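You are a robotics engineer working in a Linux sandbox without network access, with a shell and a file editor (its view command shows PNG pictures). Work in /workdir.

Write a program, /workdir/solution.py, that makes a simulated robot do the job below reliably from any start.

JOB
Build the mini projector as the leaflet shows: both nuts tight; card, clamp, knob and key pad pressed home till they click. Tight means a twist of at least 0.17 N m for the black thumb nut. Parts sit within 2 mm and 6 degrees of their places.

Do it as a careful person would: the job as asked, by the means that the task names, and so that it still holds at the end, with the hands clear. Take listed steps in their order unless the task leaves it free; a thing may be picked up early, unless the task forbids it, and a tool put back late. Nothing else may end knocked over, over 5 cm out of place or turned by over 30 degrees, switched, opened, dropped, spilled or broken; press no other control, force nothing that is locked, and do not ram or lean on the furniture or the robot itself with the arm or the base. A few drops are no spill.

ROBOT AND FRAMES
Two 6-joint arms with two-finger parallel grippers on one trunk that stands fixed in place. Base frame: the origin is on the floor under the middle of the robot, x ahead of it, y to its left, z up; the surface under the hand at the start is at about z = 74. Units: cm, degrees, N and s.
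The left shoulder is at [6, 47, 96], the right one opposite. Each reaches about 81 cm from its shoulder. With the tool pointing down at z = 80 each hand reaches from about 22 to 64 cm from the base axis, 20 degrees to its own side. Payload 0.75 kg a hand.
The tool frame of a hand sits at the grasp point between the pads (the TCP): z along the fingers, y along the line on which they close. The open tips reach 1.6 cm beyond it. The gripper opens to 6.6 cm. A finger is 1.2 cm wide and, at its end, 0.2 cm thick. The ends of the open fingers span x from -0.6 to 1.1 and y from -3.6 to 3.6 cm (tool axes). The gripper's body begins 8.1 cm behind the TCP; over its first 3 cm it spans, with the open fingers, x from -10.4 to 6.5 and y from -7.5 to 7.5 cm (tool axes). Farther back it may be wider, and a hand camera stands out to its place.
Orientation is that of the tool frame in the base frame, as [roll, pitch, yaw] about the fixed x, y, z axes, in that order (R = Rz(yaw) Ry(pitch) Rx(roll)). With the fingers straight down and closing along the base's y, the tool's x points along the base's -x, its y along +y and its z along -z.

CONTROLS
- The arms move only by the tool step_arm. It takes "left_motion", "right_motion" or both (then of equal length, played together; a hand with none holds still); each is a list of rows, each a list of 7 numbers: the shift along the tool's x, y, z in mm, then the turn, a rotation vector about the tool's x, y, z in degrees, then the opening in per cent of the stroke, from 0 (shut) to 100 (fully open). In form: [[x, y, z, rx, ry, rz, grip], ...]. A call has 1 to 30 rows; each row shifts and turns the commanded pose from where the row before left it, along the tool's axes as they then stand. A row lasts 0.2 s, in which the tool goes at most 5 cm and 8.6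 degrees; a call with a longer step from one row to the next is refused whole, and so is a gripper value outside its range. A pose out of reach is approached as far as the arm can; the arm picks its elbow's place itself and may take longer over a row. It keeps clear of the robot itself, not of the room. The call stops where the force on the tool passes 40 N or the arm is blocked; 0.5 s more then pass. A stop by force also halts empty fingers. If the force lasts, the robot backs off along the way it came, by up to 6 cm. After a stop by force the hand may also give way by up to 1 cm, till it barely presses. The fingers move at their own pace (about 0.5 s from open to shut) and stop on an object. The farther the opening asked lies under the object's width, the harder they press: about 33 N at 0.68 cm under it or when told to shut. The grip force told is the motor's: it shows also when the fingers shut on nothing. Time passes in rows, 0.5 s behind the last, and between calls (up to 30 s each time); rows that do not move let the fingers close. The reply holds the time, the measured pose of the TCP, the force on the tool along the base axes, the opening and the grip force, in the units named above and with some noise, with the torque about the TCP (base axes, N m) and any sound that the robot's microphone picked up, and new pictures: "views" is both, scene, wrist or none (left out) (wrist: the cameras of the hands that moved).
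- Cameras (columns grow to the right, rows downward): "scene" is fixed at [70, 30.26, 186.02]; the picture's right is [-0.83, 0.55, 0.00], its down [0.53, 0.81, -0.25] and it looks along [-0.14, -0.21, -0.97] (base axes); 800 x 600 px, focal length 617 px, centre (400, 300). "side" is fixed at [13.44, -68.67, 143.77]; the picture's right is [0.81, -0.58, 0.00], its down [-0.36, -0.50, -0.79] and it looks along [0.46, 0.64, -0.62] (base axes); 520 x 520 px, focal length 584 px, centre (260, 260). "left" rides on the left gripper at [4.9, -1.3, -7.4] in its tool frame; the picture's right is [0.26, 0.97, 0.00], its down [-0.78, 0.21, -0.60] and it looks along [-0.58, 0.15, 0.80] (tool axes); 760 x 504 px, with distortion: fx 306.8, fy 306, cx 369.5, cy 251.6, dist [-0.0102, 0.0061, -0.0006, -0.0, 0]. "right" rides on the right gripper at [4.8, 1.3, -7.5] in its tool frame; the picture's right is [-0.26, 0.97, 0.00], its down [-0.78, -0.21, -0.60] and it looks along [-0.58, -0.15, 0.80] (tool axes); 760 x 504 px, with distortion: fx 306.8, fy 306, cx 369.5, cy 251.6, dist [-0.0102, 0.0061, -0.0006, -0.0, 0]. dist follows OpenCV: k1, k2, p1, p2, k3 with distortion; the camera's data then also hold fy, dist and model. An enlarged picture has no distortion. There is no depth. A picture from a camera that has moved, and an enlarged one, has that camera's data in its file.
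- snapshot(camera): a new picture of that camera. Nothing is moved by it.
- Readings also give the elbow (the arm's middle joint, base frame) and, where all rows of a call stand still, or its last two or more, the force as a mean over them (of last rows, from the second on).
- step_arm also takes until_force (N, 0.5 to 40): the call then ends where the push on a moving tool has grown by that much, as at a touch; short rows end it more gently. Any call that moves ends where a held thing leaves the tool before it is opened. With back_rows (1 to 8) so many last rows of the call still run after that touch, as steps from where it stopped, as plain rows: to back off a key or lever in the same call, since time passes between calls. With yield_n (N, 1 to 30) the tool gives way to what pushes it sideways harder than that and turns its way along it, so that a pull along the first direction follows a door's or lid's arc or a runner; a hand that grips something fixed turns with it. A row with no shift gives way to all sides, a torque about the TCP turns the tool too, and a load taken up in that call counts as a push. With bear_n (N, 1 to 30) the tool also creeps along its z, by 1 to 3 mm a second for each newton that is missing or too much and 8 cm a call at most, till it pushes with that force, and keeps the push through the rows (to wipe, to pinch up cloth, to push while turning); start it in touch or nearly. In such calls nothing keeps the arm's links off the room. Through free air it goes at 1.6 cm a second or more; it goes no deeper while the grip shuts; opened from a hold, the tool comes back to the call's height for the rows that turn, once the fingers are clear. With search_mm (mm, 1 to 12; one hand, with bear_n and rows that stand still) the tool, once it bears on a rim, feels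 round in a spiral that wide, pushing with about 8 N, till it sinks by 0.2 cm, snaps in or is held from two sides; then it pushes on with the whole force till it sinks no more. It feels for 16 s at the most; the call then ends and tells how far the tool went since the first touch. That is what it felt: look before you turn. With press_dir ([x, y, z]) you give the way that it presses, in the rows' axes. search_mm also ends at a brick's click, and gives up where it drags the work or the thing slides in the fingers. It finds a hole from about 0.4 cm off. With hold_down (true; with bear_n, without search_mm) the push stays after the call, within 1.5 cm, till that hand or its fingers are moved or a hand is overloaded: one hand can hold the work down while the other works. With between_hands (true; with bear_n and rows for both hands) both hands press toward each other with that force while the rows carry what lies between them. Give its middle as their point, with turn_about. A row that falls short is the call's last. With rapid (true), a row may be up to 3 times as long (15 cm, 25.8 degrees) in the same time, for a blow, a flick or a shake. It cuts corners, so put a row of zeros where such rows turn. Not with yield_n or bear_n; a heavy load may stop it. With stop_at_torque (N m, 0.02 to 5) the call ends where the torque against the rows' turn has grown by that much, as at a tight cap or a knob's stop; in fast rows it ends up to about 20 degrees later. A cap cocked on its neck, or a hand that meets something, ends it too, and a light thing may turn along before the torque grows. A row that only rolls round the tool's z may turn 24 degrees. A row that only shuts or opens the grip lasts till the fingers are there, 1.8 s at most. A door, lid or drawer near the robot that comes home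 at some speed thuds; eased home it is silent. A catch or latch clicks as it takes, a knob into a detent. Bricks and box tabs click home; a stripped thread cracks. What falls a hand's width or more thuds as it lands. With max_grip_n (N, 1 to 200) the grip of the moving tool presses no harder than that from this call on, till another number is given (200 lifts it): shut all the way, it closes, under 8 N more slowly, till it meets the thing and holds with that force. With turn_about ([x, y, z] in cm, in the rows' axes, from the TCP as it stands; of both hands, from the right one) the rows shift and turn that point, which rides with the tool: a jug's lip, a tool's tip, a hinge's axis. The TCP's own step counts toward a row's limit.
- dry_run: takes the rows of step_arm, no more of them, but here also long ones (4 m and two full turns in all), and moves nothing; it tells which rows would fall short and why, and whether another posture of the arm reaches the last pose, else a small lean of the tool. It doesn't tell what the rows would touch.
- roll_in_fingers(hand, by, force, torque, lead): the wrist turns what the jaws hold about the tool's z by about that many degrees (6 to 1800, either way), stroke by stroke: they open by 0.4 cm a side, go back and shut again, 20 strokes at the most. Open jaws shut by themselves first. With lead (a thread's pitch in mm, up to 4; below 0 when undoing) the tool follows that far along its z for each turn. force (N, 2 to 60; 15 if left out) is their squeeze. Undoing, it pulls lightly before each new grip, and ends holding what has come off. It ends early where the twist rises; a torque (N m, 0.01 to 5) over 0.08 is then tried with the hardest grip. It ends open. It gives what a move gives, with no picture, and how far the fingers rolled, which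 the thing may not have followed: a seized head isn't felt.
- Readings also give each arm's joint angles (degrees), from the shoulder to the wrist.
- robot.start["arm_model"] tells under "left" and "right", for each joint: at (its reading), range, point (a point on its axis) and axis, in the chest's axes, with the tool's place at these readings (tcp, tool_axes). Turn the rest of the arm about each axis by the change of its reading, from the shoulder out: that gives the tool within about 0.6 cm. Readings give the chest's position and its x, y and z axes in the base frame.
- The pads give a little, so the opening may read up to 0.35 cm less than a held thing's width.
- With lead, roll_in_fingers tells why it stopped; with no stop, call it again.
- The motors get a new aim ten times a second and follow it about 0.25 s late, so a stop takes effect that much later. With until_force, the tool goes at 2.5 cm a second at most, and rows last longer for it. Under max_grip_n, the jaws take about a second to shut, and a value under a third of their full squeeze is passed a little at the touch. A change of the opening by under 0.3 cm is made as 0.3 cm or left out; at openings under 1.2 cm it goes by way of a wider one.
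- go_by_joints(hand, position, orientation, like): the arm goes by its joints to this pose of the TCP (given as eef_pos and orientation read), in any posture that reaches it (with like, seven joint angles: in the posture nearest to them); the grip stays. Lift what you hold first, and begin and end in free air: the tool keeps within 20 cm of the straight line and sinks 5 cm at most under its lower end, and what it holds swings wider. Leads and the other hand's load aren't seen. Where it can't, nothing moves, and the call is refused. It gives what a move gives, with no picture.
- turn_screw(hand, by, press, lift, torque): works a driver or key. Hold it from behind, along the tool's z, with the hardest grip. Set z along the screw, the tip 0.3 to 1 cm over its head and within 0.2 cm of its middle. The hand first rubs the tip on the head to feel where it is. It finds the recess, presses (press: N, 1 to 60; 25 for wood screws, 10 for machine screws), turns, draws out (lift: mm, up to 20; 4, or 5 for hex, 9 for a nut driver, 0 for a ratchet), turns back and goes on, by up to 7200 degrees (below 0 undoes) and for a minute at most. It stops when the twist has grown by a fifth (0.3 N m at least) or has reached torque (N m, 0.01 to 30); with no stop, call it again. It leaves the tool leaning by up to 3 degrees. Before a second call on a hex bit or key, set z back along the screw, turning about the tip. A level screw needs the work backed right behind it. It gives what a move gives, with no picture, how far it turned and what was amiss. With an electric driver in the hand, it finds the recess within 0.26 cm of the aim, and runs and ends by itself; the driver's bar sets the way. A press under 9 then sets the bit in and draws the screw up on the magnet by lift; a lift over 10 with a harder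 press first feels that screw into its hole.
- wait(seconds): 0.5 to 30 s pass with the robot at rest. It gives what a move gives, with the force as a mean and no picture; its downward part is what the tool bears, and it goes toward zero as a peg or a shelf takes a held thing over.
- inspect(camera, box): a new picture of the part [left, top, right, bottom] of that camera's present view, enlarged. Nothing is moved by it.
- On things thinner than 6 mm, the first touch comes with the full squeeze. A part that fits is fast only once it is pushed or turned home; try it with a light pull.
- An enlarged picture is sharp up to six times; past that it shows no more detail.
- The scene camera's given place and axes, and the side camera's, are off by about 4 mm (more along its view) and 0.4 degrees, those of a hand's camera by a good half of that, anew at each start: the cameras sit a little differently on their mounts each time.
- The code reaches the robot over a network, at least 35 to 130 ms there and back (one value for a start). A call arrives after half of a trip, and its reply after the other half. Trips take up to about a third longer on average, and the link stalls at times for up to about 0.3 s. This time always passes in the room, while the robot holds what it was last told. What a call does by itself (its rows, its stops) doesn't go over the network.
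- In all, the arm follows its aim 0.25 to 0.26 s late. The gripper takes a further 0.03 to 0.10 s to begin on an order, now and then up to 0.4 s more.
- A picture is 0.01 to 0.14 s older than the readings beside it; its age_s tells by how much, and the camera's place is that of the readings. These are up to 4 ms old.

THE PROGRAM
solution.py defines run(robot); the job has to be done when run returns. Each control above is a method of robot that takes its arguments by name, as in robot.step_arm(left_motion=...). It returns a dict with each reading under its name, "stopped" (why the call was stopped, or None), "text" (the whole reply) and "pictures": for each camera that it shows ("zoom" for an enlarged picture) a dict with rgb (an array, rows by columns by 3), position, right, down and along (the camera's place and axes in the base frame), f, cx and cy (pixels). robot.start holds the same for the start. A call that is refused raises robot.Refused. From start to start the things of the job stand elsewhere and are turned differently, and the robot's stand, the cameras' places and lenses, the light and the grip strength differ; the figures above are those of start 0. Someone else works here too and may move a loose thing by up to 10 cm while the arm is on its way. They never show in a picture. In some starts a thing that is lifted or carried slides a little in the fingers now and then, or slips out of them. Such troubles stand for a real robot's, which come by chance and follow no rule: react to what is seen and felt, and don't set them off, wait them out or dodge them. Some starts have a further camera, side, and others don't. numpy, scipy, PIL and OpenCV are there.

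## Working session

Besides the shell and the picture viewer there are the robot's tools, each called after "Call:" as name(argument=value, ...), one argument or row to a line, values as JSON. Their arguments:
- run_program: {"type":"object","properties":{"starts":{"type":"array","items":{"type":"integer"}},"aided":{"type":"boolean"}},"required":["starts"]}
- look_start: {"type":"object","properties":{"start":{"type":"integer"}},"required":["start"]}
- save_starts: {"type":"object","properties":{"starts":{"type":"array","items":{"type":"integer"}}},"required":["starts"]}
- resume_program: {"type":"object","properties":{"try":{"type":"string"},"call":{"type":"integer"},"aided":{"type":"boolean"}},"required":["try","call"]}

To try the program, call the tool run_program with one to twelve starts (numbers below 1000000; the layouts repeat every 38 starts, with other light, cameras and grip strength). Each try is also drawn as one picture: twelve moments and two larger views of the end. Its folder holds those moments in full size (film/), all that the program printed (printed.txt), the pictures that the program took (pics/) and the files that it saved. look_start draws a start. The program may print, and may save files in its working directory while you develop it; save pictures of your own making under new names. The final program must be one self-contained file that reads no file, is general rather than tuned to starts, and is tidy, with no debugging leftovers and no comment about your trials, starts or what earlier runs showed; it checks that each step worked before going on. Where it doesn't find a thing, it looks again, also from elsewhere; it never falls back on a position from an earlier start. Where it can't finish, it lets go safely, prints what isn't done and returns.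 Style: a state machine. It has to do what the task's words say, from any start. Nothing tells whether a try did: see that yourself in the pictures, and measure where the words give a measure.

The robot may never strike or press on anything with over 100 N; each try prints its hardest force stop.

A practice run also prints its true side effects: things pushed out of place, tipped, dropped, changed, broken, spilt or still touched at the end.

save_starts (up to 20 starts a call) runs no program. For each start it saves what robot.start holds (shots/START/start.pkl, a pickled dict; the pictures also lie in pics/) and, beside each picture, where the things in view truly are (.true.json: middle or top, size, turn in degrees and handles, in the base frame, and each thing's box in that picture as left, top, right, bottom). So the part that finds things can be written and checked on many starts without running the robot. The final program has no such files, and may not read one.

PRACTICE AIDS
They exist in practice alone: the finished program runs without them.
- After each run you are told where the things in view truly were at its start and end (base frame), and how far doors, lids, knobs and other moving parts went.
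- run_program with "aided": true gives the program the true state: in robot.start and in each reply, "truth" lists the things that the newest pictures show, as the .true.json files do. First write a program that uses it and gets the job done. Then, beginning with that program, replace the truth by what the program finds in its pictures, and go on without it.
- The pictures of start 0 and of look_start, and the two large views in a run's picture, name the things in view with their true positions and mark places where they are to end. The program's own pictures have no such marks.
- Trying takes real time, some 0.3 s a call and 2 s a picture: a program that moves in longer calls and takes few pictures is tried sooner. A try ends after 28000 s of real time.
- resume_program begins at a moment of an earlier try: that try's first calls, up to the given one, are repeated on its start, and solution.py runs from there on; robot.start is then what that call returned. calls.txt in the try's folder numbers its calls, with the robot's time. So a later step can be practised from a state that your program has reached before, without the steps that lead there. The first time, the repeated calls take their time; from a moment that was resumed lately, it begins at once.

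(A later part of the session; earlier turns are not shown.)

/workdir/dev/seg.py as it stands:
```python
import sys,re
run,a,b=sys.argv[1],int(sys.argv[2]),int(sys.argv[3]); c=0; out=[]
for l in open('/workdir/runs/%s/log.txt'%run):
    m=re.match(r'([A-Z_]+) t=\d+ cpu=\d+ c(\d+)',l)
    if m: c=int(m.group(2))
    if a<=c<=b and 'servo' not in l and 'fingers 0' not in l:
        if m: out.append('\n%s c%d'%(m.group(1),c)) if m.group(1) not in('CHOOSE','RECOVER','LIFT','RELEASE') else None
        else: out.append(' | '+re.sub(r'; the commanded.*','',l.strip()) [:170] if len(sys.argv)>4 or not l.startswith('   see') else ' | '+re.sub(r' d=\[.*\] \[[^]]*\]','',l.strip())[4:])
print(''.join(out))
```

```bash
cd /workdir; ls; wc -l src/* dev/*.py | tail -50
```

```text
build.sh
data
dev
pics
runs
shots
solution.py
src
start0
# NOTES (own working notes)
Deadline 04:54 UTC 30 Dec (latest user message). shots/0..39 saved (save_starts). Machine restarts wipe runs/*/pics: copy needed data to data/
     4 dev/e_show.py
    10 dev/ed.py
    48 dev/exp1.py
    28 dev/exp2.py
    19 dev/fake.py
    18 dev/hl.py
    32 dev/hooks.py
    26 dev/lag.py
    12 dev/lag2.py
    15 dev/ld.py
    13 dev/lg.py
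     3 dev/lib.py
    25 dev/m2.py
    14 dev/m3.py
    41 dev/m4.py
    43 dev/m5.py
    38 dev/m_ch2.py
    56 dev/m_chassis.py
    37 dev/m_finger.py
    11 dev/m_finger2.py
    73 dev/m_parts.py
    23 dev/m_room.py
    15 dev/mkpairs.py
   127 dev/notes.py
    11 dev/raw.py
    27 dev/rep.py
    10 dev/rims.py
     9 dev/seg.py
     9 dev/sh.py
     4 dev/sheet.py
    42 dev/simple.py
    17 dev/t1.py
     7 dev/t_cov.py
    12 dev/t_diag.py
    24 dev/t_fall.py
    26 dev/t_fall2.py
    19 dev/t_hunt.py
     9 dev/t_neg.py
    21 dev/t_nov.py
    56 dev/t_plan.py
    15 dev/t_rate.py
    25 dev/t_right.py
    14 dev/t_stuck.py
    29 dev/t_survey.py
     7 dev/truth.py
     7 dev/v_hunt.py
     9 dev/v_neg.py
    18 dev/ver.py
    14 dev/vw.py
  4633 total
```

```bash
cd /workdir/dev; export OMP_NUM_THREADS=1 OPENBLAS_NUM_THREADS=1; ls ../runs | tail -20; python rep.py 038 2>&1 | cut -c1-220 | head -120
```

```text
036_start23
036_start25
036_start31
036_start37
036_start4
036_start7
036_start8
037_start14
038_start0
038_start11
038_start14
038_start18
038_start2
038_start23
038_start25
038_start31
038_start37
038_start4
038_start7
038_start8
038_start0 SURVEY EXAMINE EXAMINE | keypad | nut | chassi | board <<carry: the held thing left the tool (test)>> SURVEY EXAMINE | board in v.34/.36 | speake in v.52/.57 | card {c188 heard: thud} <<carry: the held thing l

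038_start2 SURVEY EXAMINE EXAMINE | funnel | fan | chassi | board R k0:-0.03 v.52/.54 | speake in v.49/.55 | card R k0:0.31 snap p-0.07C (card [0.2 -0.0 4.1] OFF) | funnel in v.49/.48 | lamp in v.59/.60 | orange R k0:0.7

038_start4 SURVEY EXAMINE EXAMINE | chassi | board R k0:0.65 k1:0.64 k2:0.61 in v.56/.56 | speake <<grasp: the speaker has moved>> | speake <<approach: the speaker is not where it was>> EXAMINE | speake in k0:-0.01 v.48/

038_start7 SURVEY EXAMINE EXAMINE | lamp | chassi | board* <<carry: the held thing left the tool (test)>> SURVEY EXAMINE | board {c106 (left hand): the force on the tool changed by as much as was aske} <<grasp: the left 

038_start8 SURVEY EXAMINE EXAMINE | knob | chassi | board <<carry: the held thing left the tool (test)>> SURVEY EXAMINE | board in v.60/.60 | speake <<carry: the held thing left the tool (test)>> SURVEY EXAMINE | speake 

038_start11 SURVEY EXAMINE EXAMINE | board | lens | chassi | board R k0:0.16 v.55/.55 | speake in v.55/.58 | card R k0:0.35 k0:0.24 snap p0.02C (card [-0.9 -0.0 2.1] OFF) | funnel <<carry: the held thing left the tool (t

038_start14 SURVEY EXAMINE EXAMINE | clamp | chassi | board in v.48/.45 | speake <<carry: the held thing left the tool (test)>> SURVEY EXAMINE | speake* | speake in v.50/.53 | card in k0:0.22 snap p-0.12C (card [-0.8 -0.

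038_start18 SURVEY EXAMINE EXAMINE | clamp | chassi | board in v.49/.49 | speake R k0:0.13 v.60/.63 | card <<carry: the held thing left the tool (test)>> SURVEY EXAMINE | fan <<choose: no way to take the card>> EXAMINE <

038_start23 SURVEY EXAMINE EXAMINE | clamp | chassi | board in v.51/.51 | speake in v.46/.54 v.49/.50 | card <<approach: the card is not where it was>> SURVEY EXAMINE <<examine: the card is not where it was>> SURVEY SWEE

038_start25 SURVEY EXAMINE EXAMINE | chassi | board in v.49/.50 | speake <<carry: the held thing left the tool (test)>> SURVEY EXAMINE | speake in v.53/.50 | card <<carry: the held thing left the tool (test)>> SURVEY EXA

038_start31 SURVEY EXAMINE EXAMINE | chassi | board <<carry: the held thing left the tool (test)>> SURVEY EXAMINE | board in v.42/.43 | speake in v.55/.59 | card R k0:0.25 snap p-0.03C (card [0.1 0.3 3.1] OFF) | funnel R

038_start37 SURVEY EXAMINE EXAMINE | chassi <<approach: the rack has been moved>> | chassi | board <<grasp: the board has moved>> | board <<approach: the board is not where it was>> EXAMINE | board R k0:0.01 v.55/.56 | s
```

```bash
cd /workdir/dev; export OMP_NUM_THREADS=1 OPENBLAS_NUM_THREADS=1; python seg.py 038_start31 520 600 2>&1 | cut -c1-260 | head -90
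```

```text
VERIFY c544 | #191 projector 0.47 | VERIFY #192 nut snug 0.48 loose 0.53 [0.4 -1.0 -2.3] [-0.2 1.9 -8.5] | SEATED nut [-0.3 -0.9 -1.0] | plan nut left w2.2 lean12->(36,36)12 + left w2.2 lean0->(40,13)0
APPROACH c548 | #193 nut 0.49 err [-35 -85 -60]
GRASP c552 | #194 nut 0.48 err [-35 -85 -61] | grip 2.07 of 2.20 f=32.7
CARRY c559 | DROPPED nut row 8 at [40 13 84] | carry: the held thing left the tool (test)
SURVEY c562 | #195 projector 0.58 | RIVALS #196 nut r0:0.39 r1:0.39 r0:0.35 r2:0.34 [36.6 4.8 80.6] | tilt 8 true 0 [26.3, -0.6, 80.6]
EXAMINE c570 | #197 projector 0.55 | RIVALS #198 nut r0:0.51 r2:0.36 r1:0.35 [36.6 4.7 80.7] | tilt 16 true 0 [26.3, -0.6, 80.6] | #199 projector 0.59 | RIVALS #200 nut r0:0.46 r0:0.32 r1:0.30 [36.6 4.8 80.6] | tilt 12 true 0 [26.3, -0.6, 80.6] | plan nut left
APPROACH c575 | #201 projector 0.57 | #202 nut 0.51 err [105 52 3]
GRASP c578 | #203 projector 0.55 | #204 nut 0.46 err [104 54 1] | grasp: the fingers do not get down to the nut | plan nut left w2.2 lean5->(36,24)12 + left w2.2 lean8->(40,13)0
APPROACH c588 | #205 projector 0.50 | #206 nut 0.43 err [104 54 1]
GRASP c592 | #207 projector 0.58 | #208 nut 0.52 err [104 54 1] | grip 2.02 of 2.20 f=32.2
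CARRY c598 | TRUTH c600 projector chassis [32.9 6.4 77.5] -> [34.1 27.3 79.1] tilt 10 yaw 135.0 | TRUTH c600 finned lamp block [41.0 6.2 77.0] -> [37.9 20.2 79.6] tilt 10 yaw 135.0 | TRUTH c600 reflector funnel [38.2 5.5 77.0] -> [35.8 22.2 79.3] tilt 10 yaw 1
```

```bash
cd /workdir; wc src/*; grep -n "^def \|^class \|^    def " src/80_job.py | cut -c1-120
```

```text
     4      3     28 src/05_note.py
   180    977   6409 src/10_geom.py
   108    639   5415 src/20_shape.py
   322   2344  16920 src/30_parts.py
   298   1855  15134 src/40_vision.py
    62    347   3189 src/45_match.py
   149   1132   8561 src/46_hunt.py
    83    342   3121 src/50_belief.py
   209   1165  10240 src/55_arm.py
   366   2484  21319 src/60_sight.py
   339   2678  21445 src/70_plan.py
   696   3776  34381 src/80_job.py
  2816  17742 146162 total
16:class Job:
19:    def __init__(self, robot):
26:    def run(self):
39:    def holding(self):
43:    def seating(self):
47:    def clicked(self):
52:    def carried(self, arm):
55:    def travel(self, arm, pose):
83:    def corners(self, arm):
86:    def headroom(self, arm):
90:    def rise(self, arm):
99:    def park(self, arm):
109:    def take_over(self, hand):
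117:    def viewpoint(self, arm, point, distance, swing, slope):
130:    def peer(self, arm, point, distance, swing, slope=0.3):
139:    def look(self, thing, slacks, least=0.27):
147:    def audit(self):
154:    def calibrate(self):
169:    def survey(self):
178:    def seek(self, eye):
184:    def needed(self):
189:    def sweep(self):
205:    def examine(self):
221:    def lose(self, thing):
230:    def choose(self):
255:    def prepare(self):
275:    def next_step(self):
282:    def make_room(self, wanted):
292:    def carry_on(self):
305:    def approach(self):
323:    def grasp(self):
351:    def lift(self):
362:    def fingers_full(self):
365:    def check_hold(self, view, lead=1.18):
373:    def goal(self):
380:    def close_view(self):
383:    def sight(self, host_in_view=True, lead=1.18):
390:    def sight_work(self, view):
397:    def carry(self):
414:    def height(self):
418:    def way_down(self, gate):
424:    def set_down(self):
431:    def insert(self):
450:    def rock_down(self, levels):
462:    def work_in(self):
474:    def press(self):
486:    def release(self):
506:    def withdraw(self, opening):
516:    def round_nut(self):
521:    def return_to_nut(self):
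534:    def regrip(self):
555:    def screw(self):
578:    def push_home(self):
605:    def seat(self):
609:    def shows_seated(self):
639:    def verify(self):
655:    def recover(self):
674:    def let_go(self):
690:    def finish(self):
695:def run(robot):
```

```bash
cd /workdir; sed -n 1,360p src/80_job.py
```

```text
# ---------------------------------------------------------------- the job, as a state machine

IN_HAND = np.diag(np.square([0.12, 0.04, 0.12, 1.2 * DEG, 2.5 * DEG, 1.2 * DEG]))
SET_FREE, NUDGED = spread(0.12, 0.12, 2, 2), spread(0.07, 0.003, 0.02, 0.4)
ELBOW_ROOM = Shape([box(13, 10, (0, 7), GREY, True)], 5)
ROCKING = ((2.5, 0.12), (4.5, 0.22), (7.0, 0.32))
CATCH = {None: 0.0, "click": 0.2, "screw": 0.55}
STROKE, TIGHT = 160.0, 0.17
CHASSIS_WEIGHT, SHOULDER_LIMIT = 6.0, 16.2
VIEWPOINTS = ((-50, 20, 0.3), (50, 20, 0.3), (0, 24, 0.85), (120, 24, 0.85), (-120, 24, 0.85), (-70, 24, 0.85), (70, 24, 0.85), (0, 30, 0.3))
MOST_TROUBLES = 40


class Job:
    """Each state is a method that returns the next one."""

    def __init__(self, robot):
        self.robot, self.world = robot, World(robot)
        self.planner, self.arms = Planner(self.world), self.world.arms
        self.chassis, self.bench = self.world.named("chassis"), None
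        self.steps, self.troubles, self.fumbles = list(LEAFLET_STEPS), 0, 0
        self.arm = self.thing = self.leg = self.step = self.host = self.turned = None

    def run(self):
        state = self.survey
        while state:
            note("state", self, state.__name__)
            try:
                state = state()
            except (Trouble, self.robot.Refused) as trouble:
                print("%s: %s" % (state.__name__, trouble))
                self.troubles += 1
                state = self.recover if self.troubles < MOST_TROUBLES + 5 else None
        print("not done: " + ", ".join(step.name for step in self.steps) if self.steps else "the projector is built")

    @property
    def holding(self):
        return self.thing is not None and self.thing.held

    @property
    def seating(self):
        return bool(self.step and self.leg and self.leg.final)

    @property
    def clicked(self):
        return self.seating and self.step.finish == "click" and self.arm.heard.rfind("snap") > self.arm.heard.rfind("pop")

    # -- moving about

    def carried(self, arm):
        return [thing for thing in self.world.things if thing.parent is arm.tool]

    def travel(self, arm, pose):
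        """Goes by the joints between two high poses, drawing the hand in and up as far as it takes to pass everything."""
        if arm.adrift:
            arm.jump(arm.pose)
        start, end = inverse(arm.hand, arm.pose), inverse(arm.hand, pose)
        if np.isnan([start, end]).any():
            raise Trouble("a pose is out of reach")
        load = self.carried(arm)
        parts = [(shape, inv(arm.pose) @ T) for shape, T in arm.hand_items()] + [(thing.shape, thing.local) for thing in load]
        obstacles, tucked = self.world.obstacles(*load), np.array([0, -5, 92, 0, 93, 0])

        def pose_at(t, tuck):
            q = start + t * (end - start)
            return forward(arm.hand, q + tuck * math.sin(math.pi * t) ** 0.7 * (tucked - q) * (0, 1, 1, 1, 1, 0))

        best = (-np.inf, 0)
        for tuck in (0, 0.15, 0.35, 0.65, 1):
            poses = [pose_at(t, tuck) for t in np.linspace(0, 1, 21)]
            distance, angle = np.sum([gap(*pair) for pair in zip(poses, poses[1:])], axis=0)
            tests = np.linspace(0, 1, 3 + int(distance / 2 + angle / 20))[1:-1]
            room = min(clearance(shape, pose_at(t, tuck) @ T, obstacles, 0.8) for t in tests for shape, T in parts)
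            best = max(best, (room, -tuck, max(distance / 3.5, angle / 7)))
            if room >= 0.8 or distance < 3:
                break
        count = 1 + int(1.3 * best[2])
        eased = np.linspace(0, 1, count + 1)[1:]
        arm.glide([pose_at(min(1.0, 0.35 * t + 0.65 * t * t * (3 - 2 * t)), -best[1]) for t in eased] + [pose])

    def corners(self, arm):
        return np.vstack([apply(arm.pose, HAND_CORNERS)] + [apply(thing.pose, thing.shape.vertices) for thing in self.carried(arm)])

    def headroom(self, arm):
        """How far the hand, with what it holds, has to rise before it can travel."""
        return TRAVEL_HEIGHT - self.corners(arm)[:, 2].min()

    def rise(self, arm):
        """Brings the hand out from under the ledge and up to where it can travel, drawing it in if it is at full stretch."""
        headroom, (x, _, z) = self.headroom(arm), self.corners(arm).T
        if headroom > 0.5:
            out = shift((LEDGE_FRONT + LEDGE_GUARD - x[z < LEDGE_TOP]).max(initial=0)) @ arm.pose
            first, tops = raised(out, min(1.8, headroom)), [drawn_in(arm.hand, raised(out, headroom), distance) for distance in range(9)]
            top = next((top for top in tops if np.isfinite(strain(arm.hand, top))), first)
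            arm.glide(line(arm.pose, first, 0.8) + line(first, top))

    def park(self, arm):
        if not arm.parked:
            pose = tool_down(14, -72 * MIRROR[arm.hand], 106, -70 * MIRROR[arm.hand])
            if arm.aim is None:
                arm.jump(pose)
            else:
                self.rise(arm)
                self.travel(arm, pose)
            arm.parked = True

    def take_over(self, hand):
        """Makes this hand the working one; the other gets out of its way."""
        for arm in self.arms.values():
            if arm.hand != hand:
                self.park(arm)
        self.arm = self.arms[hand]
        self.rise(self.arm)

    def viewpoint(self, arm, point, distance, swing, slope):
        """A pose from which the hand's camera sees a place past the ledge, or None. The line of sight has this slope
        to the fingers, and is turned by swing from facing away from the shoulder."""
        bearing = math.atan2(*(point - SHOULDER[arm.hand])[1::-1]) / DEG
        for lean, back in ((0, 0), (15, 0), (30, 0), (0, 15), (0, 30), (0, 45)):
            pose = turn(1, back) @ turn(2, bearing) @ turn(1, -lean) @ turn(2, swing) @ turn(1, 180)
            sight = pose[:3, :3] @ unit([-slope, 0, 1])
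            pose[:3, 3] = point - distance * sight - pose[:3, :3] @ arm.mount[:3, 3]
            if (point[0] + (LEDGE_TOP - point[2]) * sight[0] / sight[2] > LEDGE_FRONT + 3 and strain(arm.hand, pose) < 2.5
                    and all(clearance(shape, pose, self.world.obstacles(), 2.5) > 2 for shape in (PALM, jaws(FULL_OPENING)))):
                return pose
        return None

    def peer(self, arm, point, distance, swing, slope=0.3):
        """Brings a hand's camera to see a place; False if it cannot get there."""
        pose = self.viewpoint(arm, point, distance, swing, slope)
        if pose is not None:
            if not self.carried(arm):
                arm.grip = FULL_OPENING
            self.travel(arm, pose)
        return pose is not None

    def look(self, thing, slacks, least=0.27):
        """Measures a thing, after the thing it sits in. Returns the picture, and which of them is not there."""
        view = self.world.view(self.arm.hand, thing.centre, thing.shape.radius + 2)
        host_seen = not thing.host or self.world.measure(view, thing.host, slacks)
        if thing.host and host_seen and self.world.measure(view, thing, SNUG, 0.22) or self.world.measure(view, thing, slacks, least):
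            return view, None
        return view, thing if host_seen else thing.host

    def audit(self):
        moved = self.world.audit()
        if moved:
            raise Trouble("the %s has been moved" % moved[0].name)

    # -- finding things

    def calibrate(self):
        """A hand looks at a large thing from several sides, which shows the errors of its joints and camera."""
        arm = self.arm
        large = [t for t in self.world.things if t.known and t.kind.large and t.name != "leaflet" and not t.parent]
        target = min(large, key=lambda t: np.linalg.norm(t.centre - SHOULDER[arm.hand]) - 15 * (t is self.chassis), default=None)
        for swing, distance in ((-70, 27), (0, 29), (70, 24)) if target else ():
            if self.peer(arm, target.centre, distance, swing):
                view = self.world.view(arm.hand)
                self.world.measure_fingers(view, arm)
                for thing in sorted(large, key=lambda t: t is not target):
                    if view.inside(view.project(thing.centre), 40) and np.linalg.norm(thing.centre - target.centre) < 30:
                        self.world.measure(view, thing, WIDE, 0.35)
        arm.calibrated = True
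        return self.choose

    def survey(self):
        """Both arms stand aside and the scene camera looks the table over."""
        for arm in self.arms.values():
            self.park(arm)
        self.seek("scene")
        for thing in self.world.things:
            thing.sought = False
        return self.sweep if self.needed() else self.choose

    def seek(self, eye):
        self.world.discover(eye)
        for thing in self.needed():
            if thing.lost and not thing.found:
                self.world.rummage(eye, thing)

    def needed(self):
        """The things still to be worked with whose place is not known."""
        names = {step.name for step in self.steps} | {self.chassis.name}
        return [thing for thing in self.world.things if (thing.name in names or thing.sought) and not thing.known and not thing.seated]

    def sweep(self):
        """The hands look for what the scene camera could not see."""
        for x, y in ((21, 14), (21, -14), (21, 38), (21, -36), (49, 25), (49, -25), (66, 18), (66, -18), (64, 50), (62, -42)):
            self.take_over("left" if y > 0 else "right")
            if not self.arm.calibrated:
                self.calibrate()
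            if self.peer(self.arm, np.array([x, y, TABLE]), 32, math.copysign(min(70, 4 * (55 - abs(y))), y) * (x < 30)):
                self.seek(self.arm.hand)
            if not self.needed():
                return self.choose
        self.world.phantoms = []
        for thing in self.needed():
            if not thing.found:
                self.world.forget(thing)
        raise Trouble("cannot find the " + ", ".join(thing.name for thing in self.needed()))

    def examine(self):
        """Looks at a part from close by and from several sides, till one of the ways in which it may lie stands out."""
        thing, looks, rivals = self.thing, [], [(1.0, Fit(self.thing.pose, spread(0.2, 0.2, 4, 5)))]
        self.take_over(min(HANDS, key=lambda hand: np.linalg.norm(thing.centre - SHOULDER[hand])))
        if not self.arm.calibrated:
            return self.calibrate
        for swing, distance, slope in VIEWPOINTS:
            unclear = len(looks) < 2 or len(looks) < 5 and len(rivals) > 1 and rivals[1][0] > 0.76 * rivals[0][0]
            if unclear and self.peer(self.arm, thing.centre, distance + 6 * thing.kind.large, swing, slope):
                looks.append(self.world.glimpse(self.close_view(), thing))
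                rivals = self.world.reconsider(looks, thing, rivals)
        if not rivals:
            self.lose(thing)
        thing.doubtful = False
        return self.choose

    def lose(self, thing):
        """Gives up the place where a thing was believed to be, and looks round it."""
        self.world.phantoms += [] if thing.kind.large else [(thing.name, thing.centre[:2])]
        self.world.forget(thing)
        self.world.discover(self.arm.hand)
        raise Trouble("the %s is not where it was" % thing.name)

    # -- deciding

    def choose(self):
        """Picks the next errand: clearing the bench, setting the chassis there, or the leaflet's next step."""
        if not self.steps or self.troubles >= MOST_TROUBLES:
            return self.let_go if self.holding else self.finish
        if self.needed():
            return self.survey
        if self.turned is not None:
            self.take_over(self.leg.hand)
            return self.screw
        doubtful = [thing for thing in self.world.things if thing.doubtful and thing.known]
        if doubtful and not self.holding:
            self.thing, self.leg = doubtful[0], None
            return self.examine
        legs = self.carry_on() if self.holding else self.prepare() or self.next_step()
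        if not legs:
            if self.holding:
                return self.let_go
            self.thing.doubtful, self.leg = True, None
            raise Trouble("no way to take the " + self.thing.name)
        self.leg = legs[0]
        note("plan", self, legs)
        self.take_over(self.leg.hand)
        self.arm.heard = ""
        return self.carry if self.holding else self.approach if self.arm.calibrated else self.calibrate

    def prepare(self):
        """The legs of the next carry that sets up the work place, if there is one."""
        self.step = self.host = None
        if len(self.steps) < len(LEAFLET_STEPS):
            return []
        if self.bench is None:
            self.bench = self.planner.bench(self.chassis)
        hits = self.planner.in_the_way(self.bench[None])
        moving = gap(self.chassis.pose, self.bench)[0] > 3 or gap(self.chassis.pose, self.bench)[1] > 12
        self.world.reserved = [(ELBOW_ROOM, self.bench)]
        for self.thing, hit in zip(self.planner.loose_parts(), hits[:, 0]):
            if self.thing.moves < 2 and (hit and moving or self.planner.shut_in(self.thing, self.chassis, self.bench)):
                legs = self.planner.aside(self.thing)[1]
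                if legs:
                    return legs
        self.thing, self.world.reserved = self.chassis, []
        if moving and not hits.any() and self.chassis.moves < 2:
            return self.planner.to_table(self.chassis, self.bench[None], np.zeros(1))[1]
        return []

    def next_step(self):
        self.step, self.world.reserved = self.steps[0], []
        self.host = self.world.named(self.step.host)
        (_, legs), self.thing = min(((self.planner.to_seat(thing, self.step, self.host), thing) for thing in self.world.things
                                     if thing.name == self.step.name and not thing.seated), key=lambda plan: plan[0][0])
        return legs or self.make_room(self.thing)

    def make_room(self, wanted):
        """The legs that take away a loose part that keeps the hand from the wanted one, if there is one."""
        for thing, place in self.planner.blockers(wanted):
            self.world.reserved = [(ELBOW_ROOM, shift(*place))]
            legs = self.planner.aside(thing)[1]
            if legs:
                self.thing, self.step = thing, None
                return legs
        return []

    def carry_on(self):
        """The legs for a thing that is already in the hand: on to its goal, or else down on the table."""
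        legs = []
        if self.step and self.fumbles < 2:
            legs = self.planner.to_seat(self.thing, self.step, self.host)[1]
        elif self.thing is self.chassis:
            legs = self.planner.to_table(self.chassis, self.bench[None], np.zeros(1))[1]
        if not legs and self.fumbles < 4:
            self.step, legs = None, self.planner.aside(self.thing)[1]
        return legs

    # -- taking

    def approach(self):
        """Goes to where the camera sees the part from close by, and checks that the plan still holds."""
        arm, thing, grip = self.arm, self.thing, self.leg.grip
        arm.grip = min(FULL_OPENING, grip.span + 0.1 + self.leg.spare)
        pose = thing.pose @ grip.pose @ shift(z=-7.5)
        pose = raised(pose, max(0.0, TRAVEL_HEIGHT - apply(pose, HAND_CORNERS)[:, 2].min()))
        if strain(arm.hand, pose) > 20 or clearance(PALM, pose, self.world.obstacles()) < 0.8:
            pose = raised(thing.pose @ grip.pose, lift_for(thing.shape, thing.pose))
        self.travel(arm, pose)
        before = thing.pose
        view, gone = self.look(thing, WIDE)
        if gone:
            self.lose(gone)
        self.audit()
        distance, angle = gap(before, thing.pose)
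        flipped = thing.kind.lopsided and not thing.parent and self.world.turned_round(view, thing)
        return self.choose if flipped or distance > 2 or angle > 10 else self.grasp

    def grasp(self):
        """Looks once more from just above the part, sinks round it and shuts the fingers."""
        arm, thing, grip = self.arm, self.thing, self.leg.grip
        pose = thing.pose @ grip.pose
        up = way_out(pose)
        clear = ((apply(thing.pose, thing.shape.vertices) - apply(pose, PINCH)) @ up).max()
        gate = raised(pose, clear, up)
        above = raised(gate, max(2 * RUN_IN, min(lift_for(thing.shape, thing.pose) - clear, arm.pose[2, 3] - gate[2, 3])), up)
        arm.line_up(gate, line(arm.pose, above) * (gap(arm.pose, above)[0] > 1.5) + line(above, raised(gate, 2 * RUN_IN, up)), up=up)
        if self.look(thing, NARROW, 0.21)[1] or gap(pose, thing.pose @ grip.pose)[0] > 0.6:
            raise Trouble("the %s has moved" % thing.name)
        pose = thing.pose @ grip.pose
        arm.creep(raised(pose, clear, up), 0.4, 0.5)
        arm.creep(raised(pose, clear, up), -clear, 0.3, until_force=15)
        for _ in range(3):
            if np.linalg.norm(arm.miss(pose)[:2]) > 0.25 or not -0.12 < arm.miss(pose)[2] < 0.25:
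                arm.settle(pose)
        if np.linalg.norm(arm.miss(pose)) > 0.45:
            raise Trouble("the fingers do not get down to the " + thing.name)
        arm.set_grip(grip.width - 0.9, max_grip_n=200)
        note("grip", self)
        if not max(grip.width - 0.45, 0.15) < arm.opening < grip.span + 0.25:
            raise Trouble("the fingers did not close on the " + thing.name)
        turned = np.clip((grip.span - arm.opening - 0.1) / (grip.span - grip.width), 0, 1) if grip.span > grip.width else 1.0
        thing.attach(arm.tool, arm.pose @ squared(inv(arm.pose) @ thing.pose, grip, turned), IN_HAND * (9 if grip.span > grip.width else 1))
        thing.grip, thing.least, self.fumbles = grip, 1.0, 0
        return self.lift

    def lift(self):
        """Lifts the part. Where the chassis is too far out for the shoulder, it is first slid in."""
        arm, thing = self.arm, self.thing
        excess = arm.shoulder_torque(CHASSIS_WEIGHT) - SHOULDER_LIMIT
        if thing is self.chassis and excess > 0:
            arm.glide(line(arm.pose, drawn_in(arm.hand, raised(arm.pose, 0.3), 1.0 + 5 * excess), 0.6))
        self.rise(arm)
        if self.leg.grip.span > self.leg.grip.width or thing.kind.large:
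            self.check_hold(self.world.view(arm.hand, thing.centre, thing.shape.radius + 2))
        return self.carry
```

```bash
cd /workdir; sed -n 361,700p src/80_job.py
```

```text
    def fingers_full(self):
        return self.arm.opening > max(self.thing.grip.width - 0.55, 0.12)

    def check_hold(self, view, lead=1.18):
        if not self.fingers_full():
            raise Trouble("the %s has left the fingers" % self.thing.name)
        if not self.world.measure(view, self.thing, NARROW + ((0.8, 30),), 0.2, lead):
            raise Trouble("the %s does not show in the fingers" % self.thing.name)

    # -- placing

    def goal(self):
        """The tool pose that would put the held part in its place."""
        goal = self.leg.goal
        if self.seating:
            goal = min((self.host.pose @ self.step.seat @ twin for twin in self.thing.kind.twins), key=lambda T: gap(T, goal)[1])
        return goal @ inv(self.thing.local)

    def close_view(self):
        return self.world.view(self.arm.hand, self.thing.centre, 12 if self.thing.kind.large else 6.5)

    def sight(self, host_in_view=True, lead=1.18):
        """One picture for both the held part and the place it goes to."""
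        view = self.close_view()
        self.check_hold(view, lead)
        if self.seating and host_in_view:
            self.sight_work(view)

    def sight_work(self, view):
        if not self.world.measure(view, self.chassis, NARROW):
            self.world.forget(self.chassis)
            raise Trouble("the %s is not where it was" % self.chassis.name)
        if self.host is not self.chassis:
            self.world.measure(view, self.host, SNUG)

    def carry(self):
        """Brings the part over its goal. If it has slid in the fingers, the plan is made anew."""
        arm, thing = self.arm, self.thing
        pose = raised(self.goal(), lift_for(thing.shape, self.leg.goal))
        beside = [shift(*side * pose[:2, 1]) @ pose for side in (13, -13)] if self.seating and thing.kind.large else [pose]
        self.travel(arm, min(beside, key=lambda T: strain(arm.hand, T) + gap(T, arm.pose)[0] / 30))
        self.sight()
        if not self.seating:
            self.audit()
        distance, angle = gap(inv(squared(thing.local, thing.grip)), self.leg.grip.pose)
        if (distance > 0.45 or angle > 8) and self.fumbles < 3:
            self.fumbles += 0.5
            return self.choose
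        if len(beside) > 1:
            arm.glide(line(arm.pose, raised(self.goal(), lift_for(thing.shape, self.leg.goal))))
        return self.insert if self.seating else self.set_down

    def height(self):
        """How far the held part's foot is above its place."""
        return -self.arm.miss(self.goal(), self.thing.local[:3, 3])[2]

    def way_down(self, gate):
        """Poses that bring the held part squarely over a gate and down toward it."""
        arm = self.arm
        above = raised(gate, max(arm.pose[2, 3] - gate[2, 3], 2 * RUN_IN))
        return line(arm.pose, above) + line(above, raised(gate, 2 * RUN_IN))

    def set_down(self):
        arm, goal = self.arm, self.goal()
        arm.line_up(goal, self.way_down(goal), 0.0)
        arm.creep(goal, 0.3, 0.5)
        arm.creep(goal, -0.3)
        return self.release

    def insert(self):
        """Lowers the part into its seat. If it cannot be rocked in, it is lifted and aimed anew."""
        arm, depth, large = self.arm, self.step.depth, self.thing.kind.large
        for attempt in range(4):
            mouth = 5.6 if large and not attempt else depth
            gate = raised(self.goal(), mouth)
            arm.line_up(gate, self.way_down(gate), 0.5 if large else 1.0)
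            self.sight(not large, 1.18 if attempt % 2 else 1.45)
            gate = raised(self.goal(), mouth)
            for height, gain in ((2.2, 0.5), (1.2, 0.4), (0.75, 0.5), (0.35, 0.4), (-0.5, 0.0)):
                if height + depth - mouth < arm.height - 0.3:
                    arm.creep(gate, height + depth - mouth, gain)
            note("descend", self, self.height(), depth, arm.miss(self.goal(), self.thing.local[:3, 3]))
            if self.height() < depth - 0.35 and self.step.finish != "screw":
                arm.creep(gate, -mouth - (0.25 if self.step.finish or large else 0.1))
            if self.work_in():
                return self.press if self.step.finish == "click" else self.release
        raise Trouble("the %s does not enter its seat" % self.thing.name)

    def rock_down(self, levels):
        """Rocks the part toward the bottom of its guides, more firmly while it sticks."""
        arm, catch, levels = self.arm, CATCH[self.step.finish], list(levels)
        for _ in range(3 * len(levels)):
            if not levels or self.clicked or self.height() < max(catch + 0.12, 0.22):
                break
            before, (force, size) = self.height(), levels[0]
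            arm.rock(raised(self.goal(), max(catch, before - 0.3)), force, size if before > self.step.depth - 0.4 else min(size, 0.15))
            note("rock", self, len(ROCKING) - len(levels), before)
            if self.height() > before - 0.15:
                levels.pop(0)

    def work_in(self):
        """True once the part is well inside its guides. A picture tells whether it has only slid up in the fingers."""
        self.rock_down(ROCKING)
        if not self.clicked:
            before, height = self.thing.local, self.height()
            self.world.measure(self.close_view(), self.thing, NARROW, lead=1.6)
            if gap(before, self.thing.local)[1] > 9:
                raise Trouble("the %s has turned in the fingers" % self.thing.name)
            if self.height() > height + 0.12:
                self.rock_down(ROCKING[:2])
        return self.clicked or self.height() < self.step.depth - (0.2 if self.step.finish else 0.4)

    def press(self):
        """Pushes the part home through the grip, harder and harder until it clicks."""
        arm = self.arm
        pose = raised(arm.pose, -max(0.0, min(self.height(), 0.25)))
        for force in (10, 15, 20):
            note("press", self, force, self.height())
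            if self.clicked:
                break
            arm.send([arm.leaning(pose, force)] * 2)
        note("press", self, 0, self.height())
        return self.release

    def release(self):
        arm, thing = self.arm, self.thing
        if self.seating:
            arm.send([arm.leaning(arm.pose, 0)])
            thing.attach(self.host, thing.pose, SET_FREE)
            self.chassis.loosen(NUDGED)
        else:
            held_at = thing.pose
            self.world.lay(thing, held_at)
            thing.fade(0.0, spread(0.4, 0.02, 0.1, 3))
            thing.moves += 1
            thing.doubtful = gap(held_at, thing.pose)[1] > 8 or thing.kind.rest_near(held_at)[0] >= thing.kind.usual
        if self.seating and self.step.finish == "screw":
            self.turned = 0.0
            return self.screw
        self.withdraw(self.leg.grip.span + (0.5 if self.seating else 1.0))
        if self.seating and self.step.finish == "click" and not self.clicked:
            return self.push_home
        return self.verify if self.seating else self.choose

    def withdraw(self, opening):
        """Opens the fingers and draws them off, going on past the stop that tells of the thing leaving them."""
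        arm = self.arm
        arm.set_grip(opening)
        top = raised(arm.pose, max(5.0, self.headroom(arm)), way_out(arm.pose))
        try:
            arm.glide(line(arm.pose, top, 1.5))
        except Trouble:
            arm.glide(line(arm.pose, top, 1.5))

    def round_nut(self):
        """The tool pose with the fingers round the nut on its stud, and the wrist at the start of a stroke."""
        pose = shift(*apply(self.host.pose, self.step.seat[:3, 3])) @ turn(0, 180) @ shift(z=-TIP - 0.55)
        return pose @ turn(2, -STROKE - MIRROR[self.arm.hand] * self.arm.angles(pose)[5]) @ shift(-0.1)

    def return_to_nut(self):
        """Comes back from above, once the nut shows on its stud."""
        arm, thing = self.arm, self.thing
        self.travel(arm, raised(self.round_nut(), 7))
        gone = self.look(thing, WIDE)[1]
        if gone:
            self.world.forget(gone)
        if gone is thing or not gone and np.linalg.norm((thing.local - self.step.seat)[:2, 3]) > 0.35:
            self.turned = None
        if gone or self.turned is None:
            raise Trouble("the nut does not show on its stud")
        arm.glide(line(arm.pose, self.round_nut(), 1.0))

    def regrip(self):
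        """Opens the fingers, winds the wrist back, looks where the stud is now and takes the nut anew."""
        arm = self.arm
        arm.set_grip(3.8)
        if arm.miss(self.round_nut())[2] < -2:
            self.return_to_nut()
        else:
            arm.play(arm.roll_rows(-STROKE - arm.roll, 24))
        before = self.round_nut()
        self.chassis.loosen(NUDGED * 9)
        self.sight_work(self.close_view())
        pose = self.round_nut()
        if gap(before, pose)[0] > 0.8:
            return False
        arm.glide([pose] * 2)
        for _ in range(3):
            if np.linalg.norm(arm.miss(pose)) > 0.13:
                arm.settle(pose)
        arm.set_grip(0)
        return self.leg.grip.width - 0.45 < arm.opening < self.leg.grip.width + 0.25

    def screw(self):
        """Runs the nut down stroke by stroke till the twist stops the wrist, then makes sure of that twist."""
        arm, limit = self.arm, TIGHT + 0.05
        for _ in range(14):
            if not self.regrip():
                break
            stopped = arm.play(arm.roll_rows(2 * STROKE, 24 if self.turned < 1400 else 11), stop_at_torque=limit)
            self.turned += arm.roll + STROKE
            note("stroke", self, self.turned, stopped)
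            if not self.fingers_full() or stopped and "torque" not in stopped:
                break
            for _ in range(4 if stopped or arm.twist > TIGHT else 0):
                arm.play(arm.roll_rows(2.5, 1.25) + arm.rows_to([arm.aim] * 2))
                note("stroke", self, self.turned, "")
                if arm.twist > limit + 0.03:
                    self.withdraw(3.8)
                    return self.verify
            if stopped and self.turned > 1800:
                limit = max(TIGHT, limit - 0.02)
        self.world.forget(self.chassis)
        self.withdraw(3.8)
        raise Trouble("the nut is not tight yet")

    def push_home(self):
        """Presses on the part's top with the shut fingertips until it clicks."""
        arm, thing = self.arm, self.thing
        for _ in range(2):
            if self.look(thing, NARROW)[1] or gap(thing.local, self.seat())[0] > 1.2:
                break
            top = apply(thing.pose, (0, 0, thing.shape.high[2]))
            bearing = math.atan2(*(top - SHOULDER[arm.hand])[1::-1]) / DEG
            pose = min((shift(*top) @ turn(2, bearing) @ turn(1, -lean) @ turn(2, heading(thing.pose) + half - bearing) @ turn(1, 180)
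                        @ shift(-TIP_MIDDLE, 0, -TIP) for lean in (0, 10, 20) for half in (0, 180)), key=lambda T: strain(arm.hand, T))
            arm.grip = 0.0
            self.travel(arm, raised(pose, 5))
            arm.line_up(pose, self.way_down(pose))
            arm.creep(pose, 0.4, 0.5)
            arm.creep(pose, -0.2)
            for force in (14, 20, 25, 29, 33, 37, 41):
                stopped = arm.play(arm.rows_to([arm.leaning(pose, force)] * 2))
                note("press", self, force, -arm.miss(pose)[2])
                if stopped or self.clicked:
                    break
            arm.send([arm.leaning(arm.pose, 0)])
            arm.glide(line(arm.pose, raised(pose, 5), 1.5))
            arm.set_grip(3.0)
            if self.clicked:
                break
        return self.verify

    def seat(self):
        """The part's place in its host's frame, turned as the part is."""
        return min((self.step.seat @ twin for twin in self.thing.kind.twins), key=lambda T: gap(T, self.thing.local)[1])

    def shows_seated(self):
        """Looks at the seat, from other sides too if a picture does not tell. Two pictures that agree on another
        pose, or one that is very clear about it, put the part there."""
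        thing, seat, merits, strays = self.thing, self.seat(), [], []
        for swing in (None, 60, -60, 0):
            if swing is None or self.peer(self.arm, apply(self.host.pose @ seat, thing.shape.centre), 22, swing):
                view = self.close_view()
                self.world.measure(view, self.chassis, SNUG if thing.kind.large else NARROW)
                snug, loose = self.world.sits(view, thing, self.host.pose @ seat)
                if snug > max(0.25, loose.merit - 0.07) and not strays or (self.turned or 0) > 1400:
                    return True
                merits.append((snug, loose.merit))
                stray = inv(self.host.pose) @ loose.pose
                sunk = apply(stray, thing.shape.centre)[2] < apply(seat, thing.shape.centre)[2] - 0.12
                if loose.merit > max(0.27, snug + 0.04) and not sunk and not thing.kind.alike(stray, seat, 0.17):
                    if any(thing.kind.alike(stray, other, 0.2) for _, other in strays):
                        break
                    strays.append((loose.merit, stray))
                elif snug > max(0.25, 0.6 * loose.merit):
                    return True
        else:
            snug, loose = np.mean(merits, 0)
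            if snug > max(0.22, 0.62 * loose):
                return True
        if strays:
            thing.attach(self.host, self.host.pose @ max(strays, key=lambda pair: pair[0])[1], spread(0.2, 0.2, 3, 3))
        else:
            self.world.forget(thing)
        return False

    def verify(self):
        """A step is done when the part has clicked or, if it has no catch, shows in its seat."""
        thing, seat = self.thing, self.seat()
        if not self.clicked and not self.shows_seated():
            raise Trouble("the %s does not sit in its place" % thing.name)
        if self.step.finish == "click" and not self.clicked:
            raise Trouble("the %s has not clicked" % thing.name)
        thing.attach(self.host, self.host.pose @ seat, spread(0.025, 0.01, 0.2, 0.3))
        thing.seated, self.turned, self.arm.heard = True, None, ""
        note("seated", self)
        if self.steps.pop(0).name == "cover":
            self.world.close_up(self.chassis)
        return self.choose

    # -- when something went wrong

    def recover(self):
        """Gets the hand clear. What it still holds, it keeps."""
        arm, thing = self.arm, self.thing
        if arm is None:
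            return self.choose
        arm.set_grip(arm.grip)
        if self.clicked:
            return self.release
        if self.holding and not self.fingers_full():
            self.world.forget(thing)
        if self.carried(arm):
            self.fumbles += 1
        else:
            arm.set_grip(max(arm.grip, arm.opening + 0.6), max_grip_n=200)
        if self.leg and thing:
            thing.shunned.append((self.leg.hand, self.leg.grip.pose))
        self.rise(arm)
        return self.choose

    def let_go(self):
        """Lowers what is held till it touches a free part of the table, and opens the fingers."""
        thing = self.thing
        self.take_over(thing.parent.parent.hand)
        arm = self.arm
        spots = np.array([(x, y) for x in range(24, 60, 3) for y in range(-36, 46, 3)], float)
        poses = np.array([shift(*spot - thing.centre[:2]) @ arm.pose for spot in spots])
        room = np.minimum(self.world.room(spots, thing) - thing.shape.radius, 4)
        self.travel(arm, poses[np.argmax(room - strain(arm.hand, poses))])
        low = raised(arm.pose, self.headroom(arm) - (TRAVEL_HEIGHT - TABLE) - 0.3)
        arm.play(arm.rows_to(arm.aims_along([arm.angles(pose) for pose in line(arm.pose, low, 1.0)])), until_force=12)
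        self.world.forget(thing)
        arm.set_grip(arm.opening + 1.0)
        self.rise(arm)
        return self.choose

    def finish(self):
        for arm in self.arms.values():
            self.park(arm)


def run(robot):
    Job(robot).run()
```

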